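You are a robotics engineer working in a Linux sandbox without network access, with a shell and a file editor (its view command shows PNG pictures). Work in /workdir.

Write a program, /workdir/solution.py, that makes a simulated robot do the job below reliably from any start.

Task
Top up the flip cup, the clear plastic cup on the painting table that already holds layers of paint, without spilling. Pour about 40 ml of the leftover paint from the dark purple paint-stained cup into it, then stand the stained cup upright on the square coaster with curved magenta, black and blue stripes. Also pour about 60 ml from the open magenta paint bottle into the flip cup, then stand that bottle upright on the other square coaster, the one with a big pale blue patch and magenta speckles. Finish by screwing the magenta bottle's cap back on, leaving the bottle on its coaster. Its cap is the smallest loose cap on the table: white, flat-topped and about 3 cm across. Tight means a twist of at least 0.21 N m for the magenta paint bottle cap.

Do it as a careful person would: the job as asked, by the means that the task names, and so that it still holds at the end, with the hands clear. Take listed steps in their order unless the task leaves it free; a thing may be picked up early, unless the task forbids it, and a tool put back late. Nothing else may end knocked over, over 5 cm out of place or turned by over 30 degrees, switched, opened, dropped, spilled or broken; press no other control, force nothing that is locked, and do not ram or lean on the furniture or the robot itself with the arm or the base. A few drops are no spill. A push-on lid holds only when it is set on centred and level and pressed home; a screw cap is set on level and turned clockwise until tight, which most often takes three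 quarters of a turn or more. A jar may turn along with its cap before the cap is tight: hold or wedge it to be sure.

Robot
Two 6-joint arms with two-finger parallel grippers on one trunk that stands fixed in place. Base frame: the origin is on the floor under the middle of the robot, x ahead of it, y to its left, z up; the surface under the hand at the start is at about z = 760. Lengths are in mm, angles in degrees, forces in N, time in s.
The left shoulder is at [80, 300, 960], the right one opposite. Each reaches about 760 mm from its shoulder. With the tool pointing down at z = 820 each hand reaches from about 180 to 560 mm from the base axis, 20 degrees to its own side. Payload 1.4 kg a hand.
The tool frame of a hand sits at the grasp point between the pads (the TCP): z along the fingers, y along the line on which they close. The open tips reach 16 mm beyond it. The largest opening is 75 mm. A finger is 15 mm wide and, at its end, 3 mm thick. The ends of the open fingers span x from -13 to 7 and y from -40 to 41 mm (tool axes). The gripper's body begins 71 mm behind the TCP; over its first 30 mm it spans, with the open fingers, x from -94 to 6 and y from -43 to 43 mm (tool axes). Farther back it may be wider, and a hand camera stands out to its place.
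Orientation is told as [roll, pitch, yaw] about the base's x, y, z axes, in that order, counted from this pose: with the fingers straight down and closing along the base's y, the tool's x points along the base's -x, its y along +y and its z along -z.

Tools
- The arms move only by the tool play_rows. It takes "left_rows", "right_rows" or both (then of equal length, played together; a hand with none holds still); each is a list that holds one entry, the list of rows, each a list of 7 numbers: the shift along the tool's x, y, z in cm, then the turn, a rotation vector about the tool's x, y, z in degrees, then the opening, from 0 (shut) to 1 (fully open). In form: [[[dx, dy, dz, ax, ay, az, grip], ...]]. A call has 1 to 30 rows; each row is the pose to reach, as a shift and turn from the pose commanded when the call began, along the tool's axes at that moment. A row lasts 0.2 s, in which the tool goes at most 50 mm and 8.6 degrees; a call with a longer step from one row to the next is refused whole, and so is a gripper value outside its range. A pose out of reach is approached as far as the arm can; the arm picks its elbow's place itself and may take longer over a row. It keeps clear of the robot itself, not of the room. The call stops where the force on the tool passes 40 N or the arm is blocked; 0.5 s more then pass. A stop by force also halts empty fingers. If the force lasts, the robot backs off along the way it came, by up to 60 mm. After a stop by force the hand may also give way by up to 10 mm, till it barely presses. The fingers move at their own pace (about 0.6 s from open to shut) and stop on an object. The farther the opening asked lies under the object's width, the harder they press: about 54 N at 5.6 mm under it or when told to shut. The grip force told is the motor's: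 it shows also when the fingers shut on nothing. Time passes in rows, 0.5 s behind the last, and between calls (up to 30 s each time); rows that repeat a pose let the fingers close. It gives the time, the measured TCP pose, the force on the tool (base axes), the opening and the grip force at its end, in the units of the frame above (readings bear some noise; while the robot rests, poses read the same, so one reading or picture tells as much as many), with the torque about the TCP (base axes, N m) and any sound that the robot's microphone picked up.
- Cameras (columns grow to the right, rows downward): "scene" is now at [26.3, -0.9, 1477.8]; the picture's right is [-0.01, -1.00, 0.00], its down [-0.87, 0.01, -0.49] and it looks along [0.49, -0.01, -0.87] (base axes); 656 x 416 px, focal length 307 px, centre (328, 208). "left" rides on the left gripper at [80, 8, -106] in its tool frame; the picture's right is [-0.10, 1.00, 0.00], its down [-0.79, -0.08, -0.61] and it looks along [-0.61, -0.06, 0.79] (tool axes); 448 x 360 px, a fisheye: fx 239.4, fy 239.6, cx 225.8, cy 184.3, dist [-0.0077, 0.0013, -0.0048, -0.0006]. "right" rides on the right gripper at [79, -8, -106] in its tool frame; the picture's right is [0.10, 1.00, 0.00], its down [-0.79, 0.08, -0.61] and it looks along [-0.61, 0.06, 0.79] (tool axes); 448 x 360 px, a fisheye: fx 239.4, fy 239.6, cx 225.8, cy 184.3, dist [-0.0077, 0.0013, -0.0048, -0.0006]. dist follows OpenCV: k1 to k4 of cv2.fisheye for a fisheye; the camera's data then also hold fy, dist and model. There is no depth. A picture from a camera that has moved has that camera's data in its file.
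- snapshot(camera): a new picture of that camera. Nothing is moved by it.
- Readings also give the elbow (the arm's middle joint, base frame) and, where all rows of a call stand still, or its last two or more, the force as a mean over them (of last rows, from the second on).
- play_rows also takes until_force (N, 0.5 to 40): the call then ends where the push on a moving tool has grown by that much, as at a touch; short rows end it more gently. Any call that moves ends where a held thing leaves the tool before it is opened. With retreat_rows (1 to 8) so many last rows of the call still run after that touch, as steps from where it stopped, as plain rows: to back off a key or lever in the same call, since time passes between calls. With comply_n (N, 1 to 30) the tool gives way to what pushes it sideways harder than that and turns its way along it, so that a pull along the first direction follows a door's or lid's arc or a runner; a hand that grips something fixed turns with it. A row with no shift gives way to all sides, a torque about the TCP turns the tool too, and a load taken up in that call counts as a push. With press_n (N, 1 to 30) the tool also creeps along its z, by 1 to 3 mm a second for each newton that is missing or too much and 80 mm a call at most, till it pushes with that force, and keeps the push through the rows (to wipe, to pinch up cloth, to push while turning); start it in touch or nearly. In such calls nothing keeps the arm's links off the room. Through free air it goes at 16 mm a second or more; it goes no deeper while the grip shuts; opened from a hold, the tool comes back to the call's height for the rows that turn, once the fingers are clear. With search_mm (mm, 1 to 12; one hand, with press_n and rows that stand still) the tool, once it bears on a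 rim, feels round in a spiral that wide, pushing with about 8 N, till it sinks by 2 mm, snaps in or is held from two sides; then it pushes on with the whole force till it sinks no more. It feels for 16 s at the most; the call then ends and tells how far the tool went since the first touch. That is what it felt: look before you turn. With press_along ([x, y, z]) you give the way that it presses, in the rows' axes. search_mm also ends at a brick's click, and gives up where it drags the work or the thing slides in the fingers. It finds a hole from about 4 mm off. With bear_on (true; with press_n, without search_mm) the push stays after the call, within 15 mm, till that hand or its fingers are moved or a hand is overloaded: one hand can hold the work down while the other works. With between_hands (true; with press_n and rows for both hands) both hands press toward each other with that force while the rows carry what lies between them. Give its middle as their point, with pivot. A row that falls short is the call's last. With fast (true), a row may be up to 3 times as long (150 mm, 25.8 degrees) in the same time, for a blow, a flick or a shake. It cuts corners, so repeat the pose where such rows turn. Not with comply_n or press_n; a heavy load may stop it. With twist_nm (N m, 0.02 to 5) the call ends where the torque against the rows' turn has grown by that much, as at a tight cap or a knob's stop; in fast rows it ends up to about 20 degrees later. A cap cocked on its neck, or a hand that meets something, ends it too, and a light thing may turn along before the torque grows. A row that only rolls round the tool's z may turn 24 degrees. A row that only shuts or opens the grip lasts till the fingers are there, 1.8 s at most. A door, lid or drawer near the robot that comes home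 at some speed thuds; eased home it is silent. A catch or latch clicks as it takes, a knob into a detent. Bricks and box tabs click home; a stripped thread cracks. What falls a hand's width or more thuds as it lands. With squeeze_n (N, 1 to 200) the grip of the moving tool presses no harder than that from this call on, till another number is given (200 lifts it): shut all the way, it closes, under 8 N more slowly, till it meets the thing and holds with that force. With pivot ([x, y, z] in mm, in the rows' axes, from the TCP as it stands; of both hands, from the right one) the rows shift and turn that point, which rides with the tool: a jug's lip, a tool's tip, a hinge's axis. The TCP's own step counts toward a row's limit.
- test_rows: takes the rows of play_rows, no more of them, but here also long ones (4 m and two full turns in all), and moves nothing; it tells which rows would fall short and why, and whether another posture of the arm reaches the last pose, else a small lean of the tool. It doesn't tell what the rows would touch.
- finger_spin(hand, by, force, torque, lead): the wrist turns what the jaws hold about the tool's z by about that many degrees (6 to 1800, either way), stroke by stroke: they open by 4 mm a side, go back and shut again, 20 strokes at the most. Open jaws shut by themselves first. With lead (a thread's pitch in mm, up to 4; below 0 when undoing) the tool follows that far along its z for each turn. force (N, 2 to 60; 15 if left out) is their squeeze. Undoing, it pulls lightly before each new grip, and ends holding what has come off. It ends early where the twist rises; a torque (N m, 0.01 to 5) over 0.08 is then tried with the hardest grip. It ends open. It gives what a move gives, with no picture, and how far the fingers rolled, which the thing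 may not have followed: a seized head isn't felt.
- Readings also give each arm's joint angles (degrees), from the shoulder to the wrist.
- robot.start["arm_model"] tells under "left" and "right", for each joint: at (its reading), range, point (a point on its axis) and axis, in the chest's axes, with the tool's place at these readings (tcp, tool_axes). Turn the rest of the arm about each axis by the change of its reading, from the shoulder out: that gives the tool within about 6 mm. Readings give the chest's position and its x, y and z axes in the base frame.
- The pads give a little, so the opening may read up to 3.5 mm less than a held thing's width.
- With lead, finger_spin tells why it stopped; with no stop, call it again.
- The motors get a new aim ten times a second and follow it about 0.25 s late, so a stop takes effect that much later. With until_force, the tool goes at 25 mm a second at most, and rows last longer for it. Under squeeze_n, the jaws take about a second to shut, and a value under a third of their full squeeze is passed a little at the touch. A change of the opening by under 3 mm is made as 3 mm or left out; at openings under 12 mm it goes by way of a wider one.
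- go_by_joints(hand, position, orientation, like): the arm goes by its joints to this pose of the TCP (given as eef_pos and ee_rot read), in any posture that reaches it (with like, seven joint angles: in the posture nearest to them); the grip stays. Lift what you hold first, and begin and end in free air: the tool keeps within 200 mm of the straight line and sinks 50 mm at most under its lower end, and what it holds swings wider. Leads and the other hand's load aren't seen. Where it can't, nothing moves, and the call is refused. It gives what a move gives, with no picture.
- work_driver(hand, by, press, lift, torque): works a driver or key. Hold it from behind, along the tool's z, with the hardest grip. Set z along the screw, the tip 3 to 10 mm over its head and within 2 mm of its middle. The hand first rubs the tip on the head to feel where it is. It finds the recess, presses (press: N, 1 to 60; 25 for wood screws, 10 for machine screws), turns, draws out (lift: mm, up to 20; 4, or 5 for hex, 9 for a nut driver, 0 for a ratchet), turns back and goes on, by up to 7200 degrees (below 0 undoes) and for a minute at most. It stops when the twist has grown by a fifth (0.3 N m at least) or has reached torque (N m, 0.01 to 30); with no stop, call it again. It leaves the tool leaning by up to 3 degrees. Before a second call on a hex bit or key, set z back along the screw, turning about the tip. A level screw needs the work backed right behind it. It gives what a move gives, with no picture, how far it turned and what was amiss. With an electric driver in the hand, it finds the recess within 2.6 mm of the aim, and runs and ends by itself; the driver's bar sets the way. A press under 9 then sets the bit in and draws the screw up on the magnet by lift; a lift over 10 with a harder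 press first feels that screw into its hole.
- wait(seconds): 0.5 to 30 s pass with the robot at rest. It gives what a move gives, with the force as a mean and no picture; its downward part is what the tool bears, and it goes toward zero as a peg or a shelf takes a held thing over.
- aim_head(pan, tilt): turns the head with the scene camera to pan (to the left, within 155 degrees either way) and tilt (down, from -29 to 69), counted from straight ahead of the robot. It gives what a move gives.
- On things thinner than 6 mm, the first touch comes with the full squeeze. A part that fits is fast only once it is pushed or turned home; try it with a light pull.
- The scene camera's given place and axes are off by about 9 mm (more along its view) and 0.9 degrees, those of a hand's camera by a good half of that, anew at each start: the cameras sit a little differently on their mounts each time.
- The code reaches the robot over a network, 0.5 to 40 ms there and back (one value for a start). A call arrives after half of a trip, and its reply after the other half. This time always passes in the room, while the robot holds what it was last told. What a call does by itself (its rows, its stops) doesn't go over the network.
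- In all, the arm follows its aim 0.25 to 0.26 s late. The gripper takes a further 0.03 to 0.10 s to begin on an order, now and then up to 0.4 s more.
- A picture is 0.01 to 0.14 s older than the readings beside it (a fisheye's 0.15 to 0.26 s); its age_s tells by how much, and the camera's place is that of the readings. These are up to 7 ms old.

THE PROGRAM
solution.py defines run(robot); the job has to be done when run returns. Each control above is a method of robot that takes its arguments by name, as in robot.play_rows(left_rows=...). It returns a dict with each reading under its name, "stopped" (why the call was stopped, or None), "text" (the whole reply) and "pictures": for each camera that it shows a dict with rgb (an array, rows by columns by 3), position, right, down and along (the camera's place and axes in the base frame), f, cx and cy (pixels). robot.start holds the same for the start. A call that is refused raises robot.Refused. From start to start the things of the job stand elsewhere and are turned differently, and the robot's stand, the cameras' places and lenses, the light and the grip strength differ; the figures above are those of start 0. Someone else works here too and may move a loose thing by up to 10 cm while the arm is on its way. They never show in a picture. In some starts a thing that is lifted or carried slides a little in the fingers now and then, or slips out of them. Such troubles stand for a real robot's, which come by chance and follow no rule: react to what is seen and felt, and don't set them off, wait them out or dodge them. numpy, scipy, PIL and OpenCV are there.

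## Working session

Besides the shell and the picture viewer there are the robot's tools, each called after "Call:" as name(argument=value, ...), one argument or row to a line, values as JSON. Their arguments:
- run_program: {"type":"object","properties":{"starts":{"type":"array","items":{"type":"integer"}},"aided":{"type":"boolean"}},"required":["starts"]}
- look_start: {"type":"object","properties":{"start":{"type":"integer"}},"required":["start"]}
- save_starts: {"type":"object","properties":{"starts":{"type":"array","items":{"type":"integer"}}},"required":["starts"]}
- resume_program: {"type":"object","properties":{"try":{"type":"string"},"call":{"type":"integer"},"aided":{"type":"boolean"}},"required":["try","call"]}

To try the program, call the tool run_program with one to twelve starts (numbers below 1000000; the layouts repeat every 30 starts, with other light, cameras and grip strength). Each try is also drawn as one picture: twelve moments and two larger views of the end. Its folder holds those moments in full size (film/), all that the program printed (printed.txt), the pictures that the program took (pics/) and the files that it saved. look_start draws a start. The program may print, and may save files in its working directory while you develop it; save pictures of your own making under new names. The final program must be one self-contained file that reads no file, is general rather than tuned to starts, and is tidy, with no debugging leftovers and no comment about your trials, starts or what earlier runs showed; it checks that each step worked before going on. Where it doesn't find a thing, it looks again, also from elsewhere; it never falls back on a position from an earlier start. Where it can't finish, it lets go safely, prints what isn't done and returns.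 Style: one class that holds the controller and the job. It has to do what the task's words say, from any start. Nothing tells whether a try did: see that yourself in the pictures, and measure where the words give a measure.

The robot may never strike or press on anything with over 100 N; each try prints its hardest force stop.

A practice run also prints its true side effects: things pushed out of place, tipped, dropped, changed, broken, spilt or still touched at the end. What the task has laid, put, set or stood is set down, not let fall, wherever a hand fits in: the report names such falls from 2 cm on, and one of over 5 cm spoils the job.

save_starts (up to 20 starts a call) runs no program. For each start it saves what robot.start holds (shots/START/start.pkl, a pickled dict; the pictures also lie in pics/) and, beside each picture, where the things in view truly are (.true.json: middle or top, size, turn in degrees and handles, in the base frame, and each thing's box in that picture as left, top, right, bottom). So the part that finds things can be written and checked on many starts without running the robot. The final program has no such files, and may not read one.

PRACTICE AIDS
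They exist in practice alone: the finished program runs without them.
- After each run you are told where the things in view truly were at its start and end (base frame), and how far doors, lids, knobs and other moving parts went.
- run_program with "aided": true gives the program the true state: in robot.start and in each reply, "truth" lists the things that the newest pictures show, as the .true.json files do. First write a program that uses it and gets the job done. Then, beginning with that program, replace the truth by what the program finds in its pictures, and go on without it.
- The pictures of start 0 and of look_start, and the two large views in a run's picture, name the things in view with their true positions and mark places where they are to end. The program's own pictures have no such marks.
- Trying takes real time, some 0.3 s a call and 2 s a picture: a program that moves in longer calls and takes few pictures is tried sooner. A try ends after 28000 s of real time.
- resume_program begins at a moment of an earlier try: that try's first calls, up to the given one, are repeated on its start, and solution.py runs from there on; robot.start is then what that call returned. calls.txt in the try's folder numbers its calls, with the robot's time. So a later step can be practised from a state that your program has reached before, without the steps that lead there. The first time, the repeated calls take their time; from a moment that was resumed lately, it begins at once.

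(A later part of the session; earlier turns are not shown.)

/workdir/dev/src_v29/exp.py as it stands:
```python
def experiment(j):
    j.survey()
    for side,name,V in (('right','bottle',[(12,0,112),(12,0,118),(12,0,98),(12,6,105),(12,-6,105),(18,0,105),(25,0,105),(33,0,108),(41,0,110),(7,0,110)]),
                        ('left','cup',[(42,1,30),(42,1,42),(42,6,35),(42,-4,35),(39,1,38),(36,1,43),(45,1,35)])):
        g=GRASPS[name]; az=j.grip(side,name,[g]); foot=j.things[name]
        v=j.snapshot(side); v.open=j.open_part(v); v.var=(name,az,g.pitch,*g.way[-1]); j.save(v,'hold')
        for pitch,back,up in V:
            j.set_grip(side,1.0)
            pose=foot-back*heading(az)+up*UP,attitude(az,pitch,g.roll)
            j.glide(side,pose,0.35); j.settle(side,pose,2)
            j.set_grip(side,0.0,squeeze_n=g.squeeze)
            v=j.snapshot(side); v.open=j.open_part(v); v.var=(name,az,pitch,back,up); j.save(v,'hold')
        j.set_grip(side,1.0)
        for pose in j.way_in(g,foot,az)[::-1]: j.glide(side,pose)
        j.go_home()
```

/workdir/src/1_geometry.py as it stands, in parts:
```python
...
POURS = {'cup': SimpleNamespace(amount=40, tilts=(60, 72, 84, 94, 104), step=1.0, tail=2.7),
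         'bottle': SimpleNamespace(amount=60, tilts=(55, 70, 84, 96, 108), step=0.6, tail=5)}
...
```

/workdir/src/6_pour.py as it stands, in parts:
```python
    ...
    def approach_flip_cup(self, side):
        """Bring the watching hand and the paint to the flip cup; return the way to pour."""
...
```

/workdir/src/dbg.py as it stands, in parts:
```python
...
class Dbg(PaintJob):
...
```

```bash
cd /workdir; cat src/exp.py; cat src/mk.sh; wc -l src/*.py; cat src/dbg.py
```

```text
def experiment(j):
    def dry(side,name):
        j.approach_flip_cup(side); j.poured[name]=POURS[name].amount
    j.pour_rest=dry; j.run()
cd /workdir/src; if [ "$1" = final ]; then cat [0-9]_*.py > ../solution.py; else cat [0-9]_*.py dbg.py $1 > ../solution.py; fi; python3 -m py_compile ../solution.py
  307 src/1_geometry.py
  321 src/2_vision.py
  424 src/3_control.py
  161 src/4_find.py
  164 src/5_handle.py
  124 src/6_pour.py
  151 src/7_cap.py
   53 src/8_job.py
  105 src/dbg.py
   15 src/dbg_body.py
   19 src/dbg_survey.py
    4 src/exp.py
 1848 total

import pickle, traceback, copy, time
NAMES={'cup':'paint stained cup','flip cup':'flip cup','striped coaster':'magenta and black coaster','bottle':'magenta paint bottle','pale coaster':'pale blue and magenta coaster','cap':'magenta paint bottle cap'}
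class Dbg(PaintJob):
    n=0; calls=0
    def log(self,*a): print(f"[{self.calls} {self.reading['time_s']:.0f}]",*a,file=self.f,flush=True)
    def call(self,tool,**a):
        r=super().call(tool,**a); self.calls+=1
        with open('record.pkl','ab') as f: pickle.dump((self.calls,tool,a,{k:v for k,v in r.items() if k not in('pictures','text')}),f)
        for t in r.get('truth') or []: self.T[t['name']]=t; self.fresh[t['name']]=self.calls
        extra=[l for l in r['text'].split('\n') if not l.startswith(('left_','right_','chest','head','time','left joints allow','right joints allow','taken','stops so far')) and l.strip()]
        if extra or r['stopped']: self.log('>>',tool,extra or r['stopped'])
        return r
    def save(self,v,tag):
        d=dict(vars(v)); d['edges']={}; d['open']=np.packbits(v.open>.5) if hasattr(v,'open') else None; d.pop('cloth',0)
        v.n=self.n
        pickle.dump({'view':d,'T':dict(self.T),'things':dict(self.things),'held':{s:(a.held,self.pose(s),self.width(s)) for s,a in self.arms.items()},'t':self.reading['time_s'],'off':self.off},open(f'v{self.n:03d}_{v.camera}_{tag}.pkl','wb')); self.n+=1
    def look(self,c):
        v=super().look(c); self.save(v,'look')
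        if c!='scene' and self.things and not v.registered: self.log('unregistered',v.n,c)
        return v
    def heldtruth(self):
        for s,a in self.arms.items():
            if a.held and self.fresh.get(NAMES[a.held.name],-9)>=self.calls-2:
                t=self.T[NAMES[a.held.name]]; f,A=self.held_pose(s); c=f+A[:,2]*{'cup':62,'bottle':85,'cap':8.5}[a.held.name]
                return 'err',c-t['centre']-self.off,'tilt',round(np.degrees(np.arccos(min(A[2,2],1))),1),t['tilt'],'w',self.width(s)
        return ()
    def check_hold(self,side,views):
        h=self.arms[side].held; f,A=h.foot.copy(),h.axes.copy(); b=self.heldtruth(); super().check_hold(side,views)
        self.log('  hold',h.name,[v.n for v in views],np.array(_last[0][2:])*10,*b,*(('=>',*self.heldtruth()[:4],'d',h.foot-f,round(turn_vector(h.axes@A.T)[1],1)) if (h.foot!=f).any() else ()))
    def has_slid(self,side):
        h=self.arms[side].held; f=h.foot.copy(); r=super().has_slid(side)
        if h.name!='cap':
            self.save(self.snap,'own'); self.log('  own',self.snap.n,_sl[0][0][:2],np.array([*_sl[0][1:],h.match])*10,*(('CHANGED',r) if (h.foot!=f).any() else ()),*self.heldtruth())
        return r
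    def mark_hold(self,side):
        super().mark_hold(side); h=self.arms[side].held; self.save(self.snap,'mark'); self.log('  mark',self.snap.n,(h.seen[0]-h.foot)@h.axes,turn_vector(h.axes.T@h.seen[1]),round(h.match,2),*self.heldtruth())
    def rel(self):
        c,b=self.T.get(NAMES['cap']),self.T.get(NAMES['bottle'])
        return ('true rel',np.array(c['centre'])-b['centre']-[0,0,93.5],'tilts',c['tilt'],b['tilt']) if c and b else ()
    def find_mouth(self,g):
        m=super().find_mouth(g); self.log('  mouth',m,'d',m-g,'rel',self.held_pose('right')[0]-m,*self.rel()); return m
    def lower_cap(self,m,az):
        h=super().lower_cap(m,az); self.log('  lowered',self.held_pose('right')[0]-m,self.reading['right_wrist_force'],*self.rel()); return h
    def swivel(self,foot,az,**k):
        r=super().swivel(foot,az,**k); self.log('  swivel',az,round(r[0],1),bool(r[1]),self.held_pose('right')[0]-foot,self.reading['right_wrist_force'],self.reading['right_ft_torque'],self.width('right'),*self.rel(),[self.T[NAMES[k]]['yaw'] for k in('cap','bottle') if self.T]); return r
    def err(self,name,foot):
        t=self.T.get(NAMES[name]); return (foot-t['centre']-self.off)[:2] if t else foot
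    def search(self,name,views,centre,reach):
        foot,m=super().search(name,views,centre,reach)
        if reach!=10 or m<GOOD_MATCH[name]: self.log('search',name,[getattr(v,'n','?') for v in views],reach,self.err(name,foot),round(float(m),2))
        return foot,m
    def survey(self):
        super().survey()
        if self.T: self.off=np.r_[np.mean([self.err(k,f) for k,f in self.things.items()],0),0]
        self.log('off',self.off,self.calibration[:6])
        for s in SIGN: self.log(s,*[self.calibration[PART[s]][k] for k in(OFFSET,SHIFT,MOUNT)])
    def snapshot(self,c):
        self.snap=super().snapshot(c); return self.snap
    def read_gauge(self,side,gauge):
        super().read_gauge(side,gauge); self.save(self.snap,'pour'); x=self.arms[side]
        self.log('  pour',self.snap.n,np.array([self.level,10*_lv[0][1],gauge.unsure,gauge.swell]),round(np.degrees(np.arccos(self.held_pose(side)[1][2,2])),1),self.T[NAMES[x.held.name]]['tilt'] if self.T else '')
    def pursue(self,side,path):
        if self.things and path is not None: self.log('pursue',side,self.true_skeleton(side,path[-1])[1],path[-1].round(),len(path))
        return super().pursue(side,path)
    def send(self,side,poses,**o):
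        r=super().send(side,poses,**o)
        if sys._getframe(1).f_code.co_name in('prove_twist','feel_for_neck'): self.log('  twist',round(self.cap_azimuth(),1),self.reading['right_ft_torque'],self.reading['right_wrist_force'],self.held_pose('right')[0],*self.rel(),[self.T[NAMES[k]]['yaw'] for k in('cap','bottle') if self.T])
        return r
    def attempt(self,text,step,tries=3):
        def s():
            try: step()
            except Exception: self.log(traceback.format_exc(limit=-4)); raise
        return super().attempt(text,s,tries)
import sys
_last=[0]; _fit=fit_pose; _lv=[0]; _pl=paint_level
def paint_level(*a): _lv[0]=_pl(*a); return _lv[0]
_sl=[0]; _ss=search_slip
def search_slip(*a): _sl[0]=_ss(*a); return _sl[0]
def fit_pose(*a): _last[0]=_fit(*a); return _last[0]
def _wrap(name):
    def f(self,*a,**k):
        self.log('==',name,*[x for x in a if isinstance(x,(str,int,float,np.integer))])
        if name in CHECK:
            d={k:v for k,v in vars(self).items() if k not in('robot','f','snap')}; d['reading']={k:v for k,v in d['reading'].items() if k!='pictures'}; d['scene']=copy.copy(d['scene']); d['scene'].edges={}
            pickle.dump(d,open(f'state{self.calls:03d}_{name}.pkl','wb'))
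        t=time.process_time(); r=getattr(PaintJob,name)(self,*a,**k)
        if r is not None and not isinstance(r,SimpleNamespace): self.log('  ->',name,r,f'{time.process_time()-t:.0f}s')
        return r
    setattr(Dbg,name,f)
CHECK=('pour','stand_on','close_bottle','steady_bottle','seat_cap','screw')
for _n in('take','pour','stand_on','set_down','reach_for','close_bottle','seat_cap','screw','plan_pour','steady_bottle','release','dose','inspect','stands_on','let_go'):
    if hasattr(PaintJob,_n): _wrap(_n)
STATE=None
def experiment(j): j.run()
def run(robot):
    np.set_printoptions(precision=1,suppress=True,linewidth=170)
    if STATE:
        j=Dbg.__new__(Dbg); vars(j).update(pickle.load(open(STATE,'rb'))); j.robot=robot; j.reading.update(robot.start)
    else:
        j=Dbg(robot); j.T={}; j.fresh={}; j.off=np.zeros(3)
    j.f=open('log.txt','w')
    import builtins; globals()['print']=lambda *a,**k:(builtins.print(*a,**k),k or j.log('PRINT',*a))
    try: experiment(j)
    except Exception: j.log(traceback.format_exc()); print(traceback.format_exc()[-400:])
```

```bash
cd /workdir; cat src/8_job.py src/6_pour.py
```

```text
    # ---- The job ----

    def inspect(self):
        """See that all is as asked, and stand anew what has left its coaster."""
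        self.clear_hands()
        for side, name, coaster in PLACINGS:
            if self.arms[side].held or not (
                    self.stands_on(name, coaster, [self.look('scene')])
                    or self.stands_on(name, coaster, [self.watch(side, name), self.look('scene')])):
                self.stand_on(side, name, coaster)
        self.go_home()

    def let_go(self):
        """Put what the hands still carry back where it was taken from, and clear them."""
        for side, arm in self.arms.items():
            held = arm.held
            if held:
                self.has_slid(side)
                facing = turn([0, 0, held.azimuth])
                self.travel(side, self.tool_pose(side, held.origin + 45 * UP, facing))
                self.set_down(side, held.origin, held.azimuth)
        self.clear_hands()

    def attempt(self, text, step, tries=4):
        """Try a step till it works; tell whether it did."""
        for count in range(tries):
            try:
                if count:
                    self.clear_hands()
                step()
                return True
            except Exception as trouble:
                print(f'Trouble in {text}: {trouble}')
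        return False

    def run(self):
        steps = [('finding the things', self.survey)]
        for side, name, coaster in PLACINGS:
            steps += [(f'pouring from the {name}', partial(self.pour, side, name)),
                      (f'standing the {name} on the {coaster}',
                       partial(self.stand_on, side, name, coaster))]
        steps += [('screwing the cap on', self.close_bottle), ('the final check', self.inspect)]
        for index, (text, step) in enumerate(steps):
            if not self.attempt(text, step):
                self.attempt('letting go', self.let_go, 2)
                print('Not done:', '; '.join(text for text, _ in steps[index:]))
                return
        print('The job is done.')


def run(robot):
    PaintJob(robot).run()

    # ---- Pouring ----

    def pour_pose(self, side, way, tilt, rise=0):
        """The tool's pose that tilts the held thing with its lip over the flip cup, just clear."""
        held, flip = self.arms[side].held, self.things['flip cup']
        azimuth, toward = way
        height, radius = SHAPES[held.name][-1]
        lean = turn(np.cross(UP, heading(toward)) * tilt)
        axes = lean @ turn([0, 0, azimuth])
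        foot = flip - 6 * heading(toward) - lean @ (radius * heading(toward) + height * UP)
        place, tool = self.tool_pose(side, foot, axes)
        hand = arm_spheres(side, np.zeros((4, 3)), place, tool, self.width(side))[:HAND_SPHERES]
        body = np.vstack([hand, np.c_[foot + held.skin @ axes.T, np.zeros(len(held.skin))]])
        aside = np.hypot(*(body[:, :2] - flip[:2]).T) - FLIP_SHAPE[-1, 1] - body[:, 3]
        below = body[:, 3] + POUR_GAP - np.maximum(aside - 8, 0) * 1.2 - (body[:, 2] - flip[2])
        return place + (FLIP_SHAPE[-1, 0] + below.max() + rise) * UP, tool

    def pour_poses(self, side, way):
        tilts = POURS[self.arms[side].held.name].tilts
        return [self.pour_pose(side, way, tilts[0], 40)] + [self.pour_pose(side, way, t) for t in tilts]

    def plan_pour(self, side):
        """Azimuth of the fingers and direction of a low pour across them, from the hand's side."""
        held, choices = self.arms[side].held, []
        lip = held.foot + held.axes[:, 2] * SHAPES[held.name][-1, 0]
        for azimuth, aside in itertools.product(range(-130, 91, 5), (45, 60, 75, 90)):
            for way in ((azimuth, azimuth - aside), (azimuth, azimuth + aside)):
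                across = -SIGN[side] * heading(way[1])[1]
                if across < 0:
                    continue
                poses = self.pour_poses(side, way)
                merit = self.merit(side, poses, ignore=['flip cup'], other=())
                fall = (poses[3][0] + poses[3][1] @ lip)[2] - TABLE - FLIP_SHAPE[-1, 0]
                choices.append((merit - fall / 300 + across / 5 + aside / 250, merit, way))
        _, merit, way = max(choices)
        if merit < 0:
            raise RuntimeError('the flip cup is out of reach')
        return way

    def approach_flip_cup(self, side):
        """Bring the watching hand and the paint to the flip cup; return the way to pour."""
        watcher = OTHER[side]
        self.glance()
        self.has_slid(side)
        for _ in range(4):
            planned = self.things['flip cup']
            way = self.plan_pour(side)
            poses = self.pour_poses(side, way)
            self.watch(watcher, 'flip cup', 70, (270, 310, 360), (50, 58), poses + [self.pose(side)])
            if (np.linalg.norm(self.things['flip cup'] - planned) > 15
                    or not self.approach(side, self.route(side, poses[0]), 'flip cup', watcher)
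                    or self.has_slid(side)):
                continue
            view = self.look(watcher)
            if self.find('flip cup', [view]) and np.linalg.norm(self.things['flip cup'] - planned) < 15:
                return way, view
        raise RuntimeError('the flip cup cannot be kept in view')

    def read_gauge(self, side, gauge):
        """Update the paint's rise by its edge on the wall and, once it is marbled, by its pattern."""
        view = self.snapshot(OTHER[side])
        level, contrast = paint_level(gauge, view, self.level - 4, self.level + 9)
        sure = contrast > 0.35 * gauge.contrast
        if sure:
            self.level = level
        gauge.rise = self.level - gauge.base
        if any(self.poured.values()):
            sure = follow_pattern(gauge, view) or sure and gauge.rise > max(gauge.swell, FIRST_RISE)
            gauge.rise = max(gauge.rise, gauge.swell)
        gauge.unsure = 0 if sure else gauge.unsure + 1

    def dose(self, side, way, gauge, wanted):
        """Tilt step by step till the paint will rise by the wanted height; return the tilt."""
        plan = POURS[self.arms[side].held.name]
        tilt, history = plan.tilts[0], []
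        for _ in range(150):
            if self.has_slid(side):
                break
            self.read_gauge(side, gauge)
            history.append((self.reading['time_s'], gauge.rise))
            then, before = history[max(len(history) - 3, 0)]
            rate = ML_PER_MM * max(gauge.rise - before, 0) / max(history[-1][0] - then, 0.5)
            flowing = gauge.rise > history[0][1] + FIRST_RISE
            if gauge.unsure > 2 or ML_PER_MM * (wanted - gauge.rise) < plan.tail + 0.5 * rate:
                break
            if gauge.unsure or flowing and rate > 3.5:
                self.call('wait', seconds=0.5)
            elif tilt < plan.tilts[-1]:
                tilt += plan.step if flowing else 2.0
                self.glide(side, self.pour_pose(side, way, tilt))
            else:
                break
        return tilt

    def pour(self, side, name):
        """Pour into the flip cup while the other hand watches the level."""
        plan = POURS[name]
        self.take(side, name)
        if self.poured[name] < ENOUGH * plan.amount:
            self.pour_rest(side, name)
        if self.poured[name] < ENOUGH * plan.amount:
            raise RuntimeError(f'only {self.poured[name]:.0f} ml have come from the {name}')
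        print(f'Poured about {self.poured[name]:.0f} ml from the {name}.')
        self.go_home()

    def pour_rest(self, side, name):
        """Tilt once for what is still missing, and back along the same way."""
        plan = POURS[name]
        way, view = self.approach_flip_cup(side)
        gauge = make_gauge(view, self.things['flip cup'])
        self.level, unseen = gauge.base, 0 if any(self.poured.values()) else SKIN_HEIGHT
        over, low = self.pour_poses(side, way)[:2]
        tilts = np.arange(plan.tilts[0], plan.tilts[-1], 3)
        path = np.array([self.joints_for(side, self.pour_pose(side, way, tilt)) for tilt in tilts])
        self.glide(side, low)
        self.settle(side, low, 3)
        tilt = self.dose(side, way, gauge, (plan.amount - self.poured[name]) / ML_PER_MM - unseen)
        self.follow(side, path[tilts <= tilt][::-1])
        self.call('wait', seconds=3.0)
        self.read_gauge(side, gauge)
        if gauge.rise > FIRST_RISE:
            self.poured[name] += ML_PER_MM * (gauge.rise + unseen)
        self.glide(side, over)
```

```bash
cd /workdir; cat > src/exp.py <<'E'
def dry(self,side,name):
    self.approach_flip_cup(side); self.poured[name]=POURS[name].amount
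Dbg.pour_rest=dry
E
sh src/mk.sh exp.py; cat src/3_control.py
```

```text
class PaintJob:
    """The controller of both arms, and the job."""

    def __init__(self, robot):
        self.robot = robot
        self.reading = dict(robot.start)
        self.calibration = np.zeros(48)
        self.covariance = np.diag(np.r_[SCENE_SPREAD, ARM_SPREAD, ARM_SPREAD] ** 2)
        self.scene = None
        self.things = {}
        self.level = USUAL_LEVEL
        self.poured = dict.fromkeys(POURS, 0)
        self.arms = {}
        for side in SIGN:
            place, axes = self.read_pose(side)
            camera = self.make_view(side, robot.start['pictures'][side])
            self.arms[side] = SimpleNamespace(
                aim=(place, axes), lag=np.zeros(6), grip=1.0, held=None,
                seen_at=self.joints(side), mount=(axes.T @ (camera.place - place),
                                                  axes.T @ camera.axes))

    # ---- Readings and calibration ----

    def call(self, tool, **arguments):
        reply = getattr(self.robot, tool)(**arguments)
        self.reading.update(reply)
        return reply

    def read_pose(self, side):
        axes = Rotation.from_euler('xyz', self.reading[side + '_ee_rot'], degrees=True)
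        return np.array(self.reading[side + '_eef_pos'], float), axes.as_matrix() @ TOOL_DOWN

    def joints(self, side):
        return inverse(side, *self.read_pose(side))

    def width(self, side):
        return self.reading[side + '_gripper_width']

    def true_skeleton(self, side, q, calibration=None):
        errors = (self.calibration if calibration is None else calibration)[PART[side]]
        joints, place, axes = skeleton(side, q + errors[OFFSET] + errors[DRIFT])
        return joints + errors[SHIFT], place + errors[SHIFT], axes

    def pose(self, side):
        """Where the tool truly is."""
        return self.true_skeleton(side, self.joints(side))[1:]

    def held_pose(self, side):
        """Foot point and axes of what a hand holds."""
        (place, axes), held = self.pose(side), self.arms[side].held
        return place + axes @ held.foot, axes @ held.axes

    def tool_pose(self, side, foot, axes):
        """The tool's pose that gives the held thing this foot point and these axes."""
        held = self.arms[side].held
        tool = axes @ held.axes.T
        return foot - tool @ held.foot, tool

    def joints_for(self, side, pose):
        """The joint readings at which the tool truly has this pose."""
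        errors = self.calibration[PART[side]]
        return inverse(side, pose[0] - errors[SHIFT], pose[1]) - errors[OFFSET] - errors[DRIFT]

    def mount(self, side, calibration):
        error = calibration[PART[side]][MOUNT]
        place, axes = self.arms[side].mount
        return place + error[:3], turn(error[3:]) @ axes

    def place_camera(self, view, calibration):
        """Set a view's place and axes according to a calibration."""
        if view.camera == 'scene':
            error = calibration[PART['scene']]
            view.place, view.axes = view.told[0] + error[:3], turn(error[3:]) @ view.told[1]
        else:
            _, place, axes = self.true_skeleton(view.camera, view.joints, calibration)
            shift, rotation = self.mount(view.camera, calibration)
            view.place, view.axes = place + axes @ shift, axes @ rotation

    def refine(self, misfit, start, tolerance):
        """Calibration and covariance that weigh pixel misfits against what is known so far."""
        root = np.linalg.cholesky(self.covariance)
        state = np.linalg.solve(root, start - self.calibration)
        for _ in range(4):
            calibration = self.calibration + root @ state
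            error = misfit(calibration)
            slope = np.array([misfit(calibration + 1e-3 * step) - error for step in root.T]) * 1e3
            weight = 1 / (tolerance * np.sqrt(1 + (error ** 2).sum(1, keepdims=True) / tolerance ** 2))
            slope = (slope * weight).reshape(len(state), -1)
            information = slope @ slope.T + np.eye(len(state))
            state -= np.linalg.solve(information, slope @ (error * weight).ravel() + state)
        return self.calibration + root @ state, root @ np.linalg.inv(information) @ root.T

    def register(self, view):
        """Update the calibration from the cloth in a hand's view; tell whether it was found."""
        arm, scene = self.arms[view.camera], self.scene
        drift = np.arange(48)[PART[view.camera]][DRIFT]
        kept = np.exp(-np.linalg.norm(view.joints - arm.seen_at) / 40 - 0.02)
        arm.seen_at = view.joints
        self.calibration[drift] *= kept
        self.covariance[drift] *= kept
        self.covariance[:, drift] *= kept
        self.covariance[drift, drift] += (1 - kept ** 2) * ARM_SPREAD[DRIFT] ** 2

        def misfit(calibration):
            self.place_camera(view, calibration)
            self.place_camera(scene, calibration)
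            return project(view, on_table(scene, there)) - here

        rough = self.covariance.diagonal()[PART[view.camera]][OFFSET].max() > 2
        result, found = (self.calibration, self.covariance), False
        for search, tolerance in ((24, 4), (8, 2), (4, 1)) if rough else ((7, 2), (4, 1)):
            self.place_camera(view, result[0])
            self.place_camera(scene, result[0])
            here, there = match_cloth(view, scene, search)
            if len(here) < 10:
                break
            if search > 10:
                error = misfit(result[0])
                alike = np.linalg.norm(error[:, None] - error, axis=-1) < 9
                here, there = (pixels[alike[alike.sum(1).argmax()]] for pixels in (here, there))
            result = self.refine(misfit, result[0], tolerance)
        else:
            fitting = np.linalg.norm(misfit(result[0]), axis=1) < 1.6
            found = fitting.sum() >= max(10, 0.45 * len(fitting))
        if found:
            self.calibration, self.covariance = result
        self.place_camera(view, self.calibration)
        self.place_camera(scene, self.calibration)
        return found

    def calibrate_mount(self, side, views):
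        """Fix the camera's place on the hand from the open fingertips, dark in all views."""
        bright = np.sort([view.rgb.mean(-1, dtype=np.float32) for view in views], 0)[-1]
        limit = 0.45 * (np.percentile(bright[170:260, 100:350], 10)
                        + np.percentile(bright[130:200, 100:350], 60))
        dark = cv2.resize(bright[120:250], None, fx=4, fy=4, interpolation=cv2.INTER_CUBIC) < limit
        labels = cv2.connectedComponents(dark.astype(np.uint8))[1]
        points = FINGERTIP * [[1, -1, 1], [1, 1, 1]]

        def tips(calibration):
            place, axes = self.mount(side, calibration)
            return to_pixels(views[0], (points - place) @ axes)

        seen = []
        for (column, _), outward in zip(tips(self.calibration), (-1, 1)):
            rows, columns = np.nonzero(labels == labels[4 * 110, int(4 * (column + 18 * outward))])
            top = rows.min()
            seen.append([(columns[rows < top + 16].mean() - 1.5) / 4, (top - 2) / 4 + 120])
        if np.abs(tips(self.calibration) - seen).max() < 20:
            self.calibration, self.covariance = self.refine(
                lambda calibration: tips(calibration) - seen, self.calibration, 0.8)

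    # ---- Pictures ----

    def make_view(self, camera, picture):
        left, _, right = np.linalg.svd(np.c_[picture['right'], picture['down'], picture['along']])
        told = np.array(picture['position'], float), left @ right
        fisheye = picture.get('model') == 'fisheye'
        return SimpleNamespace(
            camera=camera, rgb=np.ascontiguousarray(picture['rgb']), told=told,
            place=told[0], axes=told[1], joints=self.joints(camera) if camera in SIGN else None,
            focal=np.array([picture['f'], picture.get('fy', picture['f'])]),
            centre=np.array([picture['cx'], picture['cy']]) - 0.5,
            level=self.level, edges={}, lens=np.r_[picture['dist'][::-1], 1] if fisheye else None)

    def snapshot(self, camera):
        view = self.make_view(camera, self.call('snapshot', camera=camera)['pictures'][camera])
        self.place_camera(view, self.calibration)
        return view

    def look(self, camera):
        """A calibrated view, with the parts that the robot itself hides marked."""
        self.call('wait', seconds=0.5)
        view = self.snapshot(camera)
        view.open = self.open_part(view)
        if camera in SIGN:
            view.registered = self.register(view)
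        return view

    def open_part(self, view):
        """Mask that is 1 where the robot is not in the way."""
        mask = np.ones(view.rgb.shape[:2], np.uint8)
        ball = ring(12) @ view.axes.T
        for side in SIGN:
            place, axes = self.pose(side)
            if side != view.camera:
                for sphere in self.spheres(side, self.joints(side), with_load=False):
                    hide(mask, view, sphere[:3] + ball * (sphere[3] + 6))
                continue
            half = self.width(side) / 2
            for sign in (-1, 1):
                finger = [(7, half - 1, 17), (7, half + 4, 17), (-9, half - 1, 16),
                          (-94, half - 1, -62), (7, half - 1, -64), (7, half + 24, -52)]
                hide(mask, view, place + (np.array(finger) * [1, sign, 1]) @ axes.T)
            body = itertools.product((-94, 8), np.linspace(-45, 45, 5), (-100, -62))
            hide(mask, view, place + np.array(list(body)) @ axes.T)
        if view.lens is not None:
            lit = np.zeros_like(mask)
            mask &= cv2.circle(lit, tuple(view.centre.astype(int).tolist()), 245, 1, -1)
        return mask.astype(np.float32)

    # ---- Motion ----

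    def send(self, side, poses, **options):
        """Play commanded poses, one a row; return the reason if the robot stopped early."""
        arm = self.arms[side]
        for first in range(0, len(poses), 30):
            part, (place, axes) = poses[first:first + 30], arm.aim
            rows = [np.r_[axes.T @ (p - place) / 10, turn_vector(axes.T @ a), arm.grip].tolist()
                    for p, a in part]
            reply = self.call('play_rows', **{side + '_rows': [rows]}, **options)
            arm.aim = part[-1]
            trouble = reply['stopped'] or ('out of reach' in reply['text'] and 'out of reach')
            if trouble or 'press_n' in options:
                arm.aim, arm.lag = self.read_pose(side), np.zeros(6)
            self.check_grip(side, trouble)
            if trouble:
                return trouble
        return None

    def check_grip(self, side, trouble):
        """Give up the present step if the fingers have lost what they held."""
        arm = self.arms[side]
        if arm.held and arm.grip == 0:
            if trouble:
                self.call('wait', seconds=1.0)
            if self.width(side) < GRASPS[arm.held.name].widths[0] - 6:
                name = arm.held.name
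                self.things[name], arm.held = np.r_[self.held_pose(side)[0][:2], TABLE], None
                raise RuntimeError(f'the {name} slipped out of the fingers')

    def follow(self, side, path, pace=1.0, **options):
        """Go through joint readings, keeping the present sag and allowing for joint friction."""
        arm = self.arms[side]
        path = np.vstack([self.joints(side), *path])
        poses = [forward(side, q) for q in path]
        steps = [max(np.linalg.norm(b[0] - a[0]) / 30,
                     np.linalg.norm(turn_vector(a[1].T @ b[1])) / 5, 1e-6)
                 for a, b in zip(poses, poses[1:])]
        along = np.r_[0, np.cumsum(steps)] / pace
        count = int(along[-1] * 1.1) + 1
        speeds = np.minimum(np.minimum(np.arange(count), np.arange(count)[::-1]) + 1, 3.0)
        while along[-1] * speeds.max() > speeds.sum():
            speeds = np.insert(speeds, len(speeds) // 2, 3.0)
        stations = np.cumsum(speeds) / speeds.sum() * along[-1]
        last = path[0]
        sag = inverse(side, *arm.aim) - last - JOINT_FRICTION * arm.lag
        commands = []
        for q in np.array([np.interp(stations, along, joint) for joint in path.T]).T:
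            arm.lag = np.clip(arm.lag + (q - last) / 0.1, -1, 1)
            last = q
            commands.append(forward(side, np.clip(q + sag + JOINT_FRICTION * arm.lag,
                                                  JOINT_RANGE[:, 0] + 0.3, JOINT_RANGE[:, 1] - 0.3)))
        return self.send(side, commands, **options)

    def glide(self, side, pose, pace=0.4, **options):
        """Move the tool along a straight line."""
        path = [self.joints_for(side, step) for step in straight(self.pose(side), pose)]
        return self.follow(side, path, pace, **options)

    def settle(self, side, pose, tolerance=1.2):
        """Work off what sag and friction have left of the way to a pose."""
        for _ in range(4):
            place, axes = self.pose(side)
            if max(np.linalg.norm(place - pose[0]),
                   2 * np.linalg.norm(turn_vector(axes.T @ pose[1]))) < tolerance:
                break
            if self.glide(side, pose):
                break

    def set_grip(self, side, opening, **options):
        arm = self.arms[side]
        arm.grip = opening
        self.send(side, [arm.aim] * (6 if opening == 0 else 3), **options)

    # ---- Planning ----

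    def spheres(self, side, q, with_load=True, width=None):
        joints, place, axes = self.true_skeleton(side, q)
        spheres = arm_spheres(side, joints, place, axes, width or self.width(side))
        held = self.arms[side].held
        if held and with_load:
            points = place + (held.foot + held.skin @ held.axes.T) @ axes.T
            spheres = np.vstack([spheres, np.c_[points, np.zeros(len(points))]])
        return spheres

    def clearance(self, side, path, ignore=(), other=None, width=None):
        """Least gap to the things, table, far clutter, trunk and other arm at each step."""
        if other is None:
            other = self.spheres(OTHER[side], self.joints(OTHER[side]))
        spheres = np.array([self.spheres(side, q, width=width) for q in path])
        points, radii = spheres[..., :3], spheres[..., 3]
        x, y, z = np.moveaxis(points, -1, 0)
        gaps = [z - TABLE + 14, np.maximum(x - 30, np.abs(y) - 100),
                np.hypot((x - 165).clip(0), (z - 905).clip(0)) + np.where(radii > 45, 100, 0)]
        gaps += [distance_to(SHAPES[name], points - foot) + (14 if name in PATTERNS else 0)
                 for name, foot in self.things.items() if name not in ignore]
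        if 'flip cup' in self.things:
            edge = max(self.things['flip cup'][0] + 60, 640)
            gaps += [np.maximum(edge + depth - x, z - TABLE - height)
                     for depth, height in ((0, 85), (150, 300))]
        if len(other):
            squares = ((points ** 2).sum(-1)[..., None] + (other[:, :3] ** 2).sum(1)
                       - 2 * points @ other[:, :3].T)
            gaps.append((np.sqrt(np.abs(squares)) - other[:, 3]).min(-1) - 12)
        return (np.min(gaps, 0) - radii).min(1)

    def merit(self, side, poses, enough=35, **options):
        """How well a set of poses keeps off obstacles and joint stops; below 0 if it does not."""
        path = [self.joints_for(side, pose) for pose in poses]
        margin = joint_margin(path) - 2
        if margin < 0:
            return margin - 100
        gap = self.clearance(side, path, **options).min()
        return gap if gap < 0 else np.sqrt(min(gap / enough, 1) * min(margin / 12, 1))

    def swing(self, side, start, end):
        """Joint readings from one pose to another, by the joints; a held thing stays upright."""
        first, last = self.joints_for(side, start), self.joints_for(side, end)
        path = np.linspace(first, last, int(np.abs(last - first).max() / 3) + 2)[1:]
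        held = self.arms[side].held
        if held is None or held.name == 'cap':
            return list(path)
        leans = np.linspace(start[1] @ held.axes[:, 2], end[1] @ held.axes[:, 2], len(path) + 1)[1:]
        poses = [self.true_skeleton(side, q)[1:] for q in path]
        return [self.joints_for(side, (place, turn_onto(axes @ held.axes[:, 2], lean) @ axes))
                for (place, axes), lean in zip(poses, leans)]

    def candidate_paths(self, side, goal, exits):
        """Reachable ways to a pose that begin with one of some shifts, the shortest first."""
        start = self.pose(side)
        routes, least = [], min(0.5, joint_margin(self.joints(side)) - 0.5)
        detours = [None] if self.arms[side].held else [None, self.home(side)]
        detours += [((start[0] + goal[0]) / 2 * [1, 1, 0] + [x, y * SIGN[side], 1040],
                     start[1] @ turn(turn_vector(start[1].T @ goal[1]) / 2))
                    for x, y in ((0, 0), (-80, 0), (0, 120), (60, 60))]
        for shift, drop, via in itertools.product(exits, RISES, detours):
            high, over = (start[0] + shift, start[1]), (goal[0] + drop * UP, goal[1])
            stations = [high, over] if via is None else [high, via, over]
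            length = sum(np.linalg.norm(a[0] - b[0]) for a, b in zip(stations, stations[1:]))
            routes.append((length + np.linalg.norm(shift) + drop + 100 * len(stations), stations))
        for _, stations in sorted(routes, key=lambda route: route[0]):
            if joint_margin([self.joints_for(side, pose) for pose in stations]) < least:
                continue
            path = [self.joints_for(side, pose) for pose in straight(start, stations[0])]
            for a, b in zip(stations, stations[1:]):
                path += self.swing(side, a, b)
            path += [self.joints_for(side, pose) for pose in straight(stations[-1], goal)]
            if joint_margin(path) >= least:
                yield path

    def route(self, side, goal):
        """A short way to a pose that keeps clear of everything, or None."""
        ends = self.clearance(side, [self.joints(side), self.joints_for(side, goal)])
        best, most = None, -np.inf
        for exits in (np.multiply.outer(RISES, UP), np.vstack([ring(6) * 40 + z * UP for z in (40, 100)])):
            for path in itertools.islice(self.candidate_paths(side, goal, exits), 100):
                moved = np.abs(np.array(path)[:, None] - [path[0], path[-1]]).max(-1)
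                gaps = self.clearance(side, path)
                spare = (gaps - np.minimum((ends - 3 + moved * 1.5).min(1), 30)).min()
                if spare >= 0:
                    return path
                if spare > most and (spare > -18 or gaps.min() > 0):
                    best, most = path, spare
            if most > -14:
                break
        return best

    def pursue(self, side, path):
        """Follow a route to its end, or give up the present step."""
        if path is None:
            raise RuntimeError(f'the {side} hand has no clear way')
        trouble = self.follow(side, path, 0.6 if self.arms[side].held else 1.0)
        if trouble:
            raise RuntimeError(f'the {side} hand was stopped: {trouble}')

    def travel(self, side, goal):
        self.pursue(side, self.route(side, goal))

    def approach(self, side, path, name, watcher):
        """Follow a route toward a thing, unless a look on the way shows that it was moved."""
        known, zone = self.things[name], SHAPES[name] + [0, MOVED_BY]
        if path is not None and zone[-1, 0] > 30:
            stop = np.argmax([(distance_to(zone, spheres[:, :3] - known) - spheres[:, 3]).min() < 12
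                              for spheres in (self.spheres(side, q) for q in path)])
            if stop > 2:
                self.pursue(side, path[:stop])
                self.find(name, [self.look(watcher)])
                if np.linalg.norm(self.things[name] - known) > 15:
                    return False
                path = path[stop:]
        self.pursue(side, path)
        return True

    @staticmethod
    def home(side):
        return np.array([340.0, 340.0 * SIGN[side], 1015.0]), attitude(0, 72)

    def calibrate(self):
        """Take the scene picture that all others refer to, and let each hand see the table."""
        for side in SIGN:
            place, axes = self.pose(side)
            self.glide(side, (place + 100 * UP, axes), 1.0)
            self.travel(side, self.home(side))
        self.call('aim_head', pan=0, tilt=55)
        self.scene = self.look('scene')
        self.scene.cloth = self.scene.open
        views = []
        for side, sign in SIGN.items():
            own = [self.look(side)]
            for x, y, azimuth, pitch in ((370, 170, 10, 75), (520, 190, 5, 60), (420, 130, 70, 66)):
                self.travel(side, (np.array([x, y * sign, 1000.0]), attitude(-azimuth * sign, pitch)))
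                own.append(self.look(side))
            self.travel(side, self.home(side))
            if sum(view.registered for view in own) < 2:
                raise RuntimeError(f'the {side} camera does not recognise the table')
            self.calibrate_mount(side, own)
            views += [view for view in own if view.registered]
        scene = PART['scene']
        gain = self.covariance[:, scene] @ np.linalg.inv(self.covariance[scene, scene])
        self.covariance -= 0.9999 * gain @ self.covariance[scene]
        return [view for view in views if self.register(view)]
```

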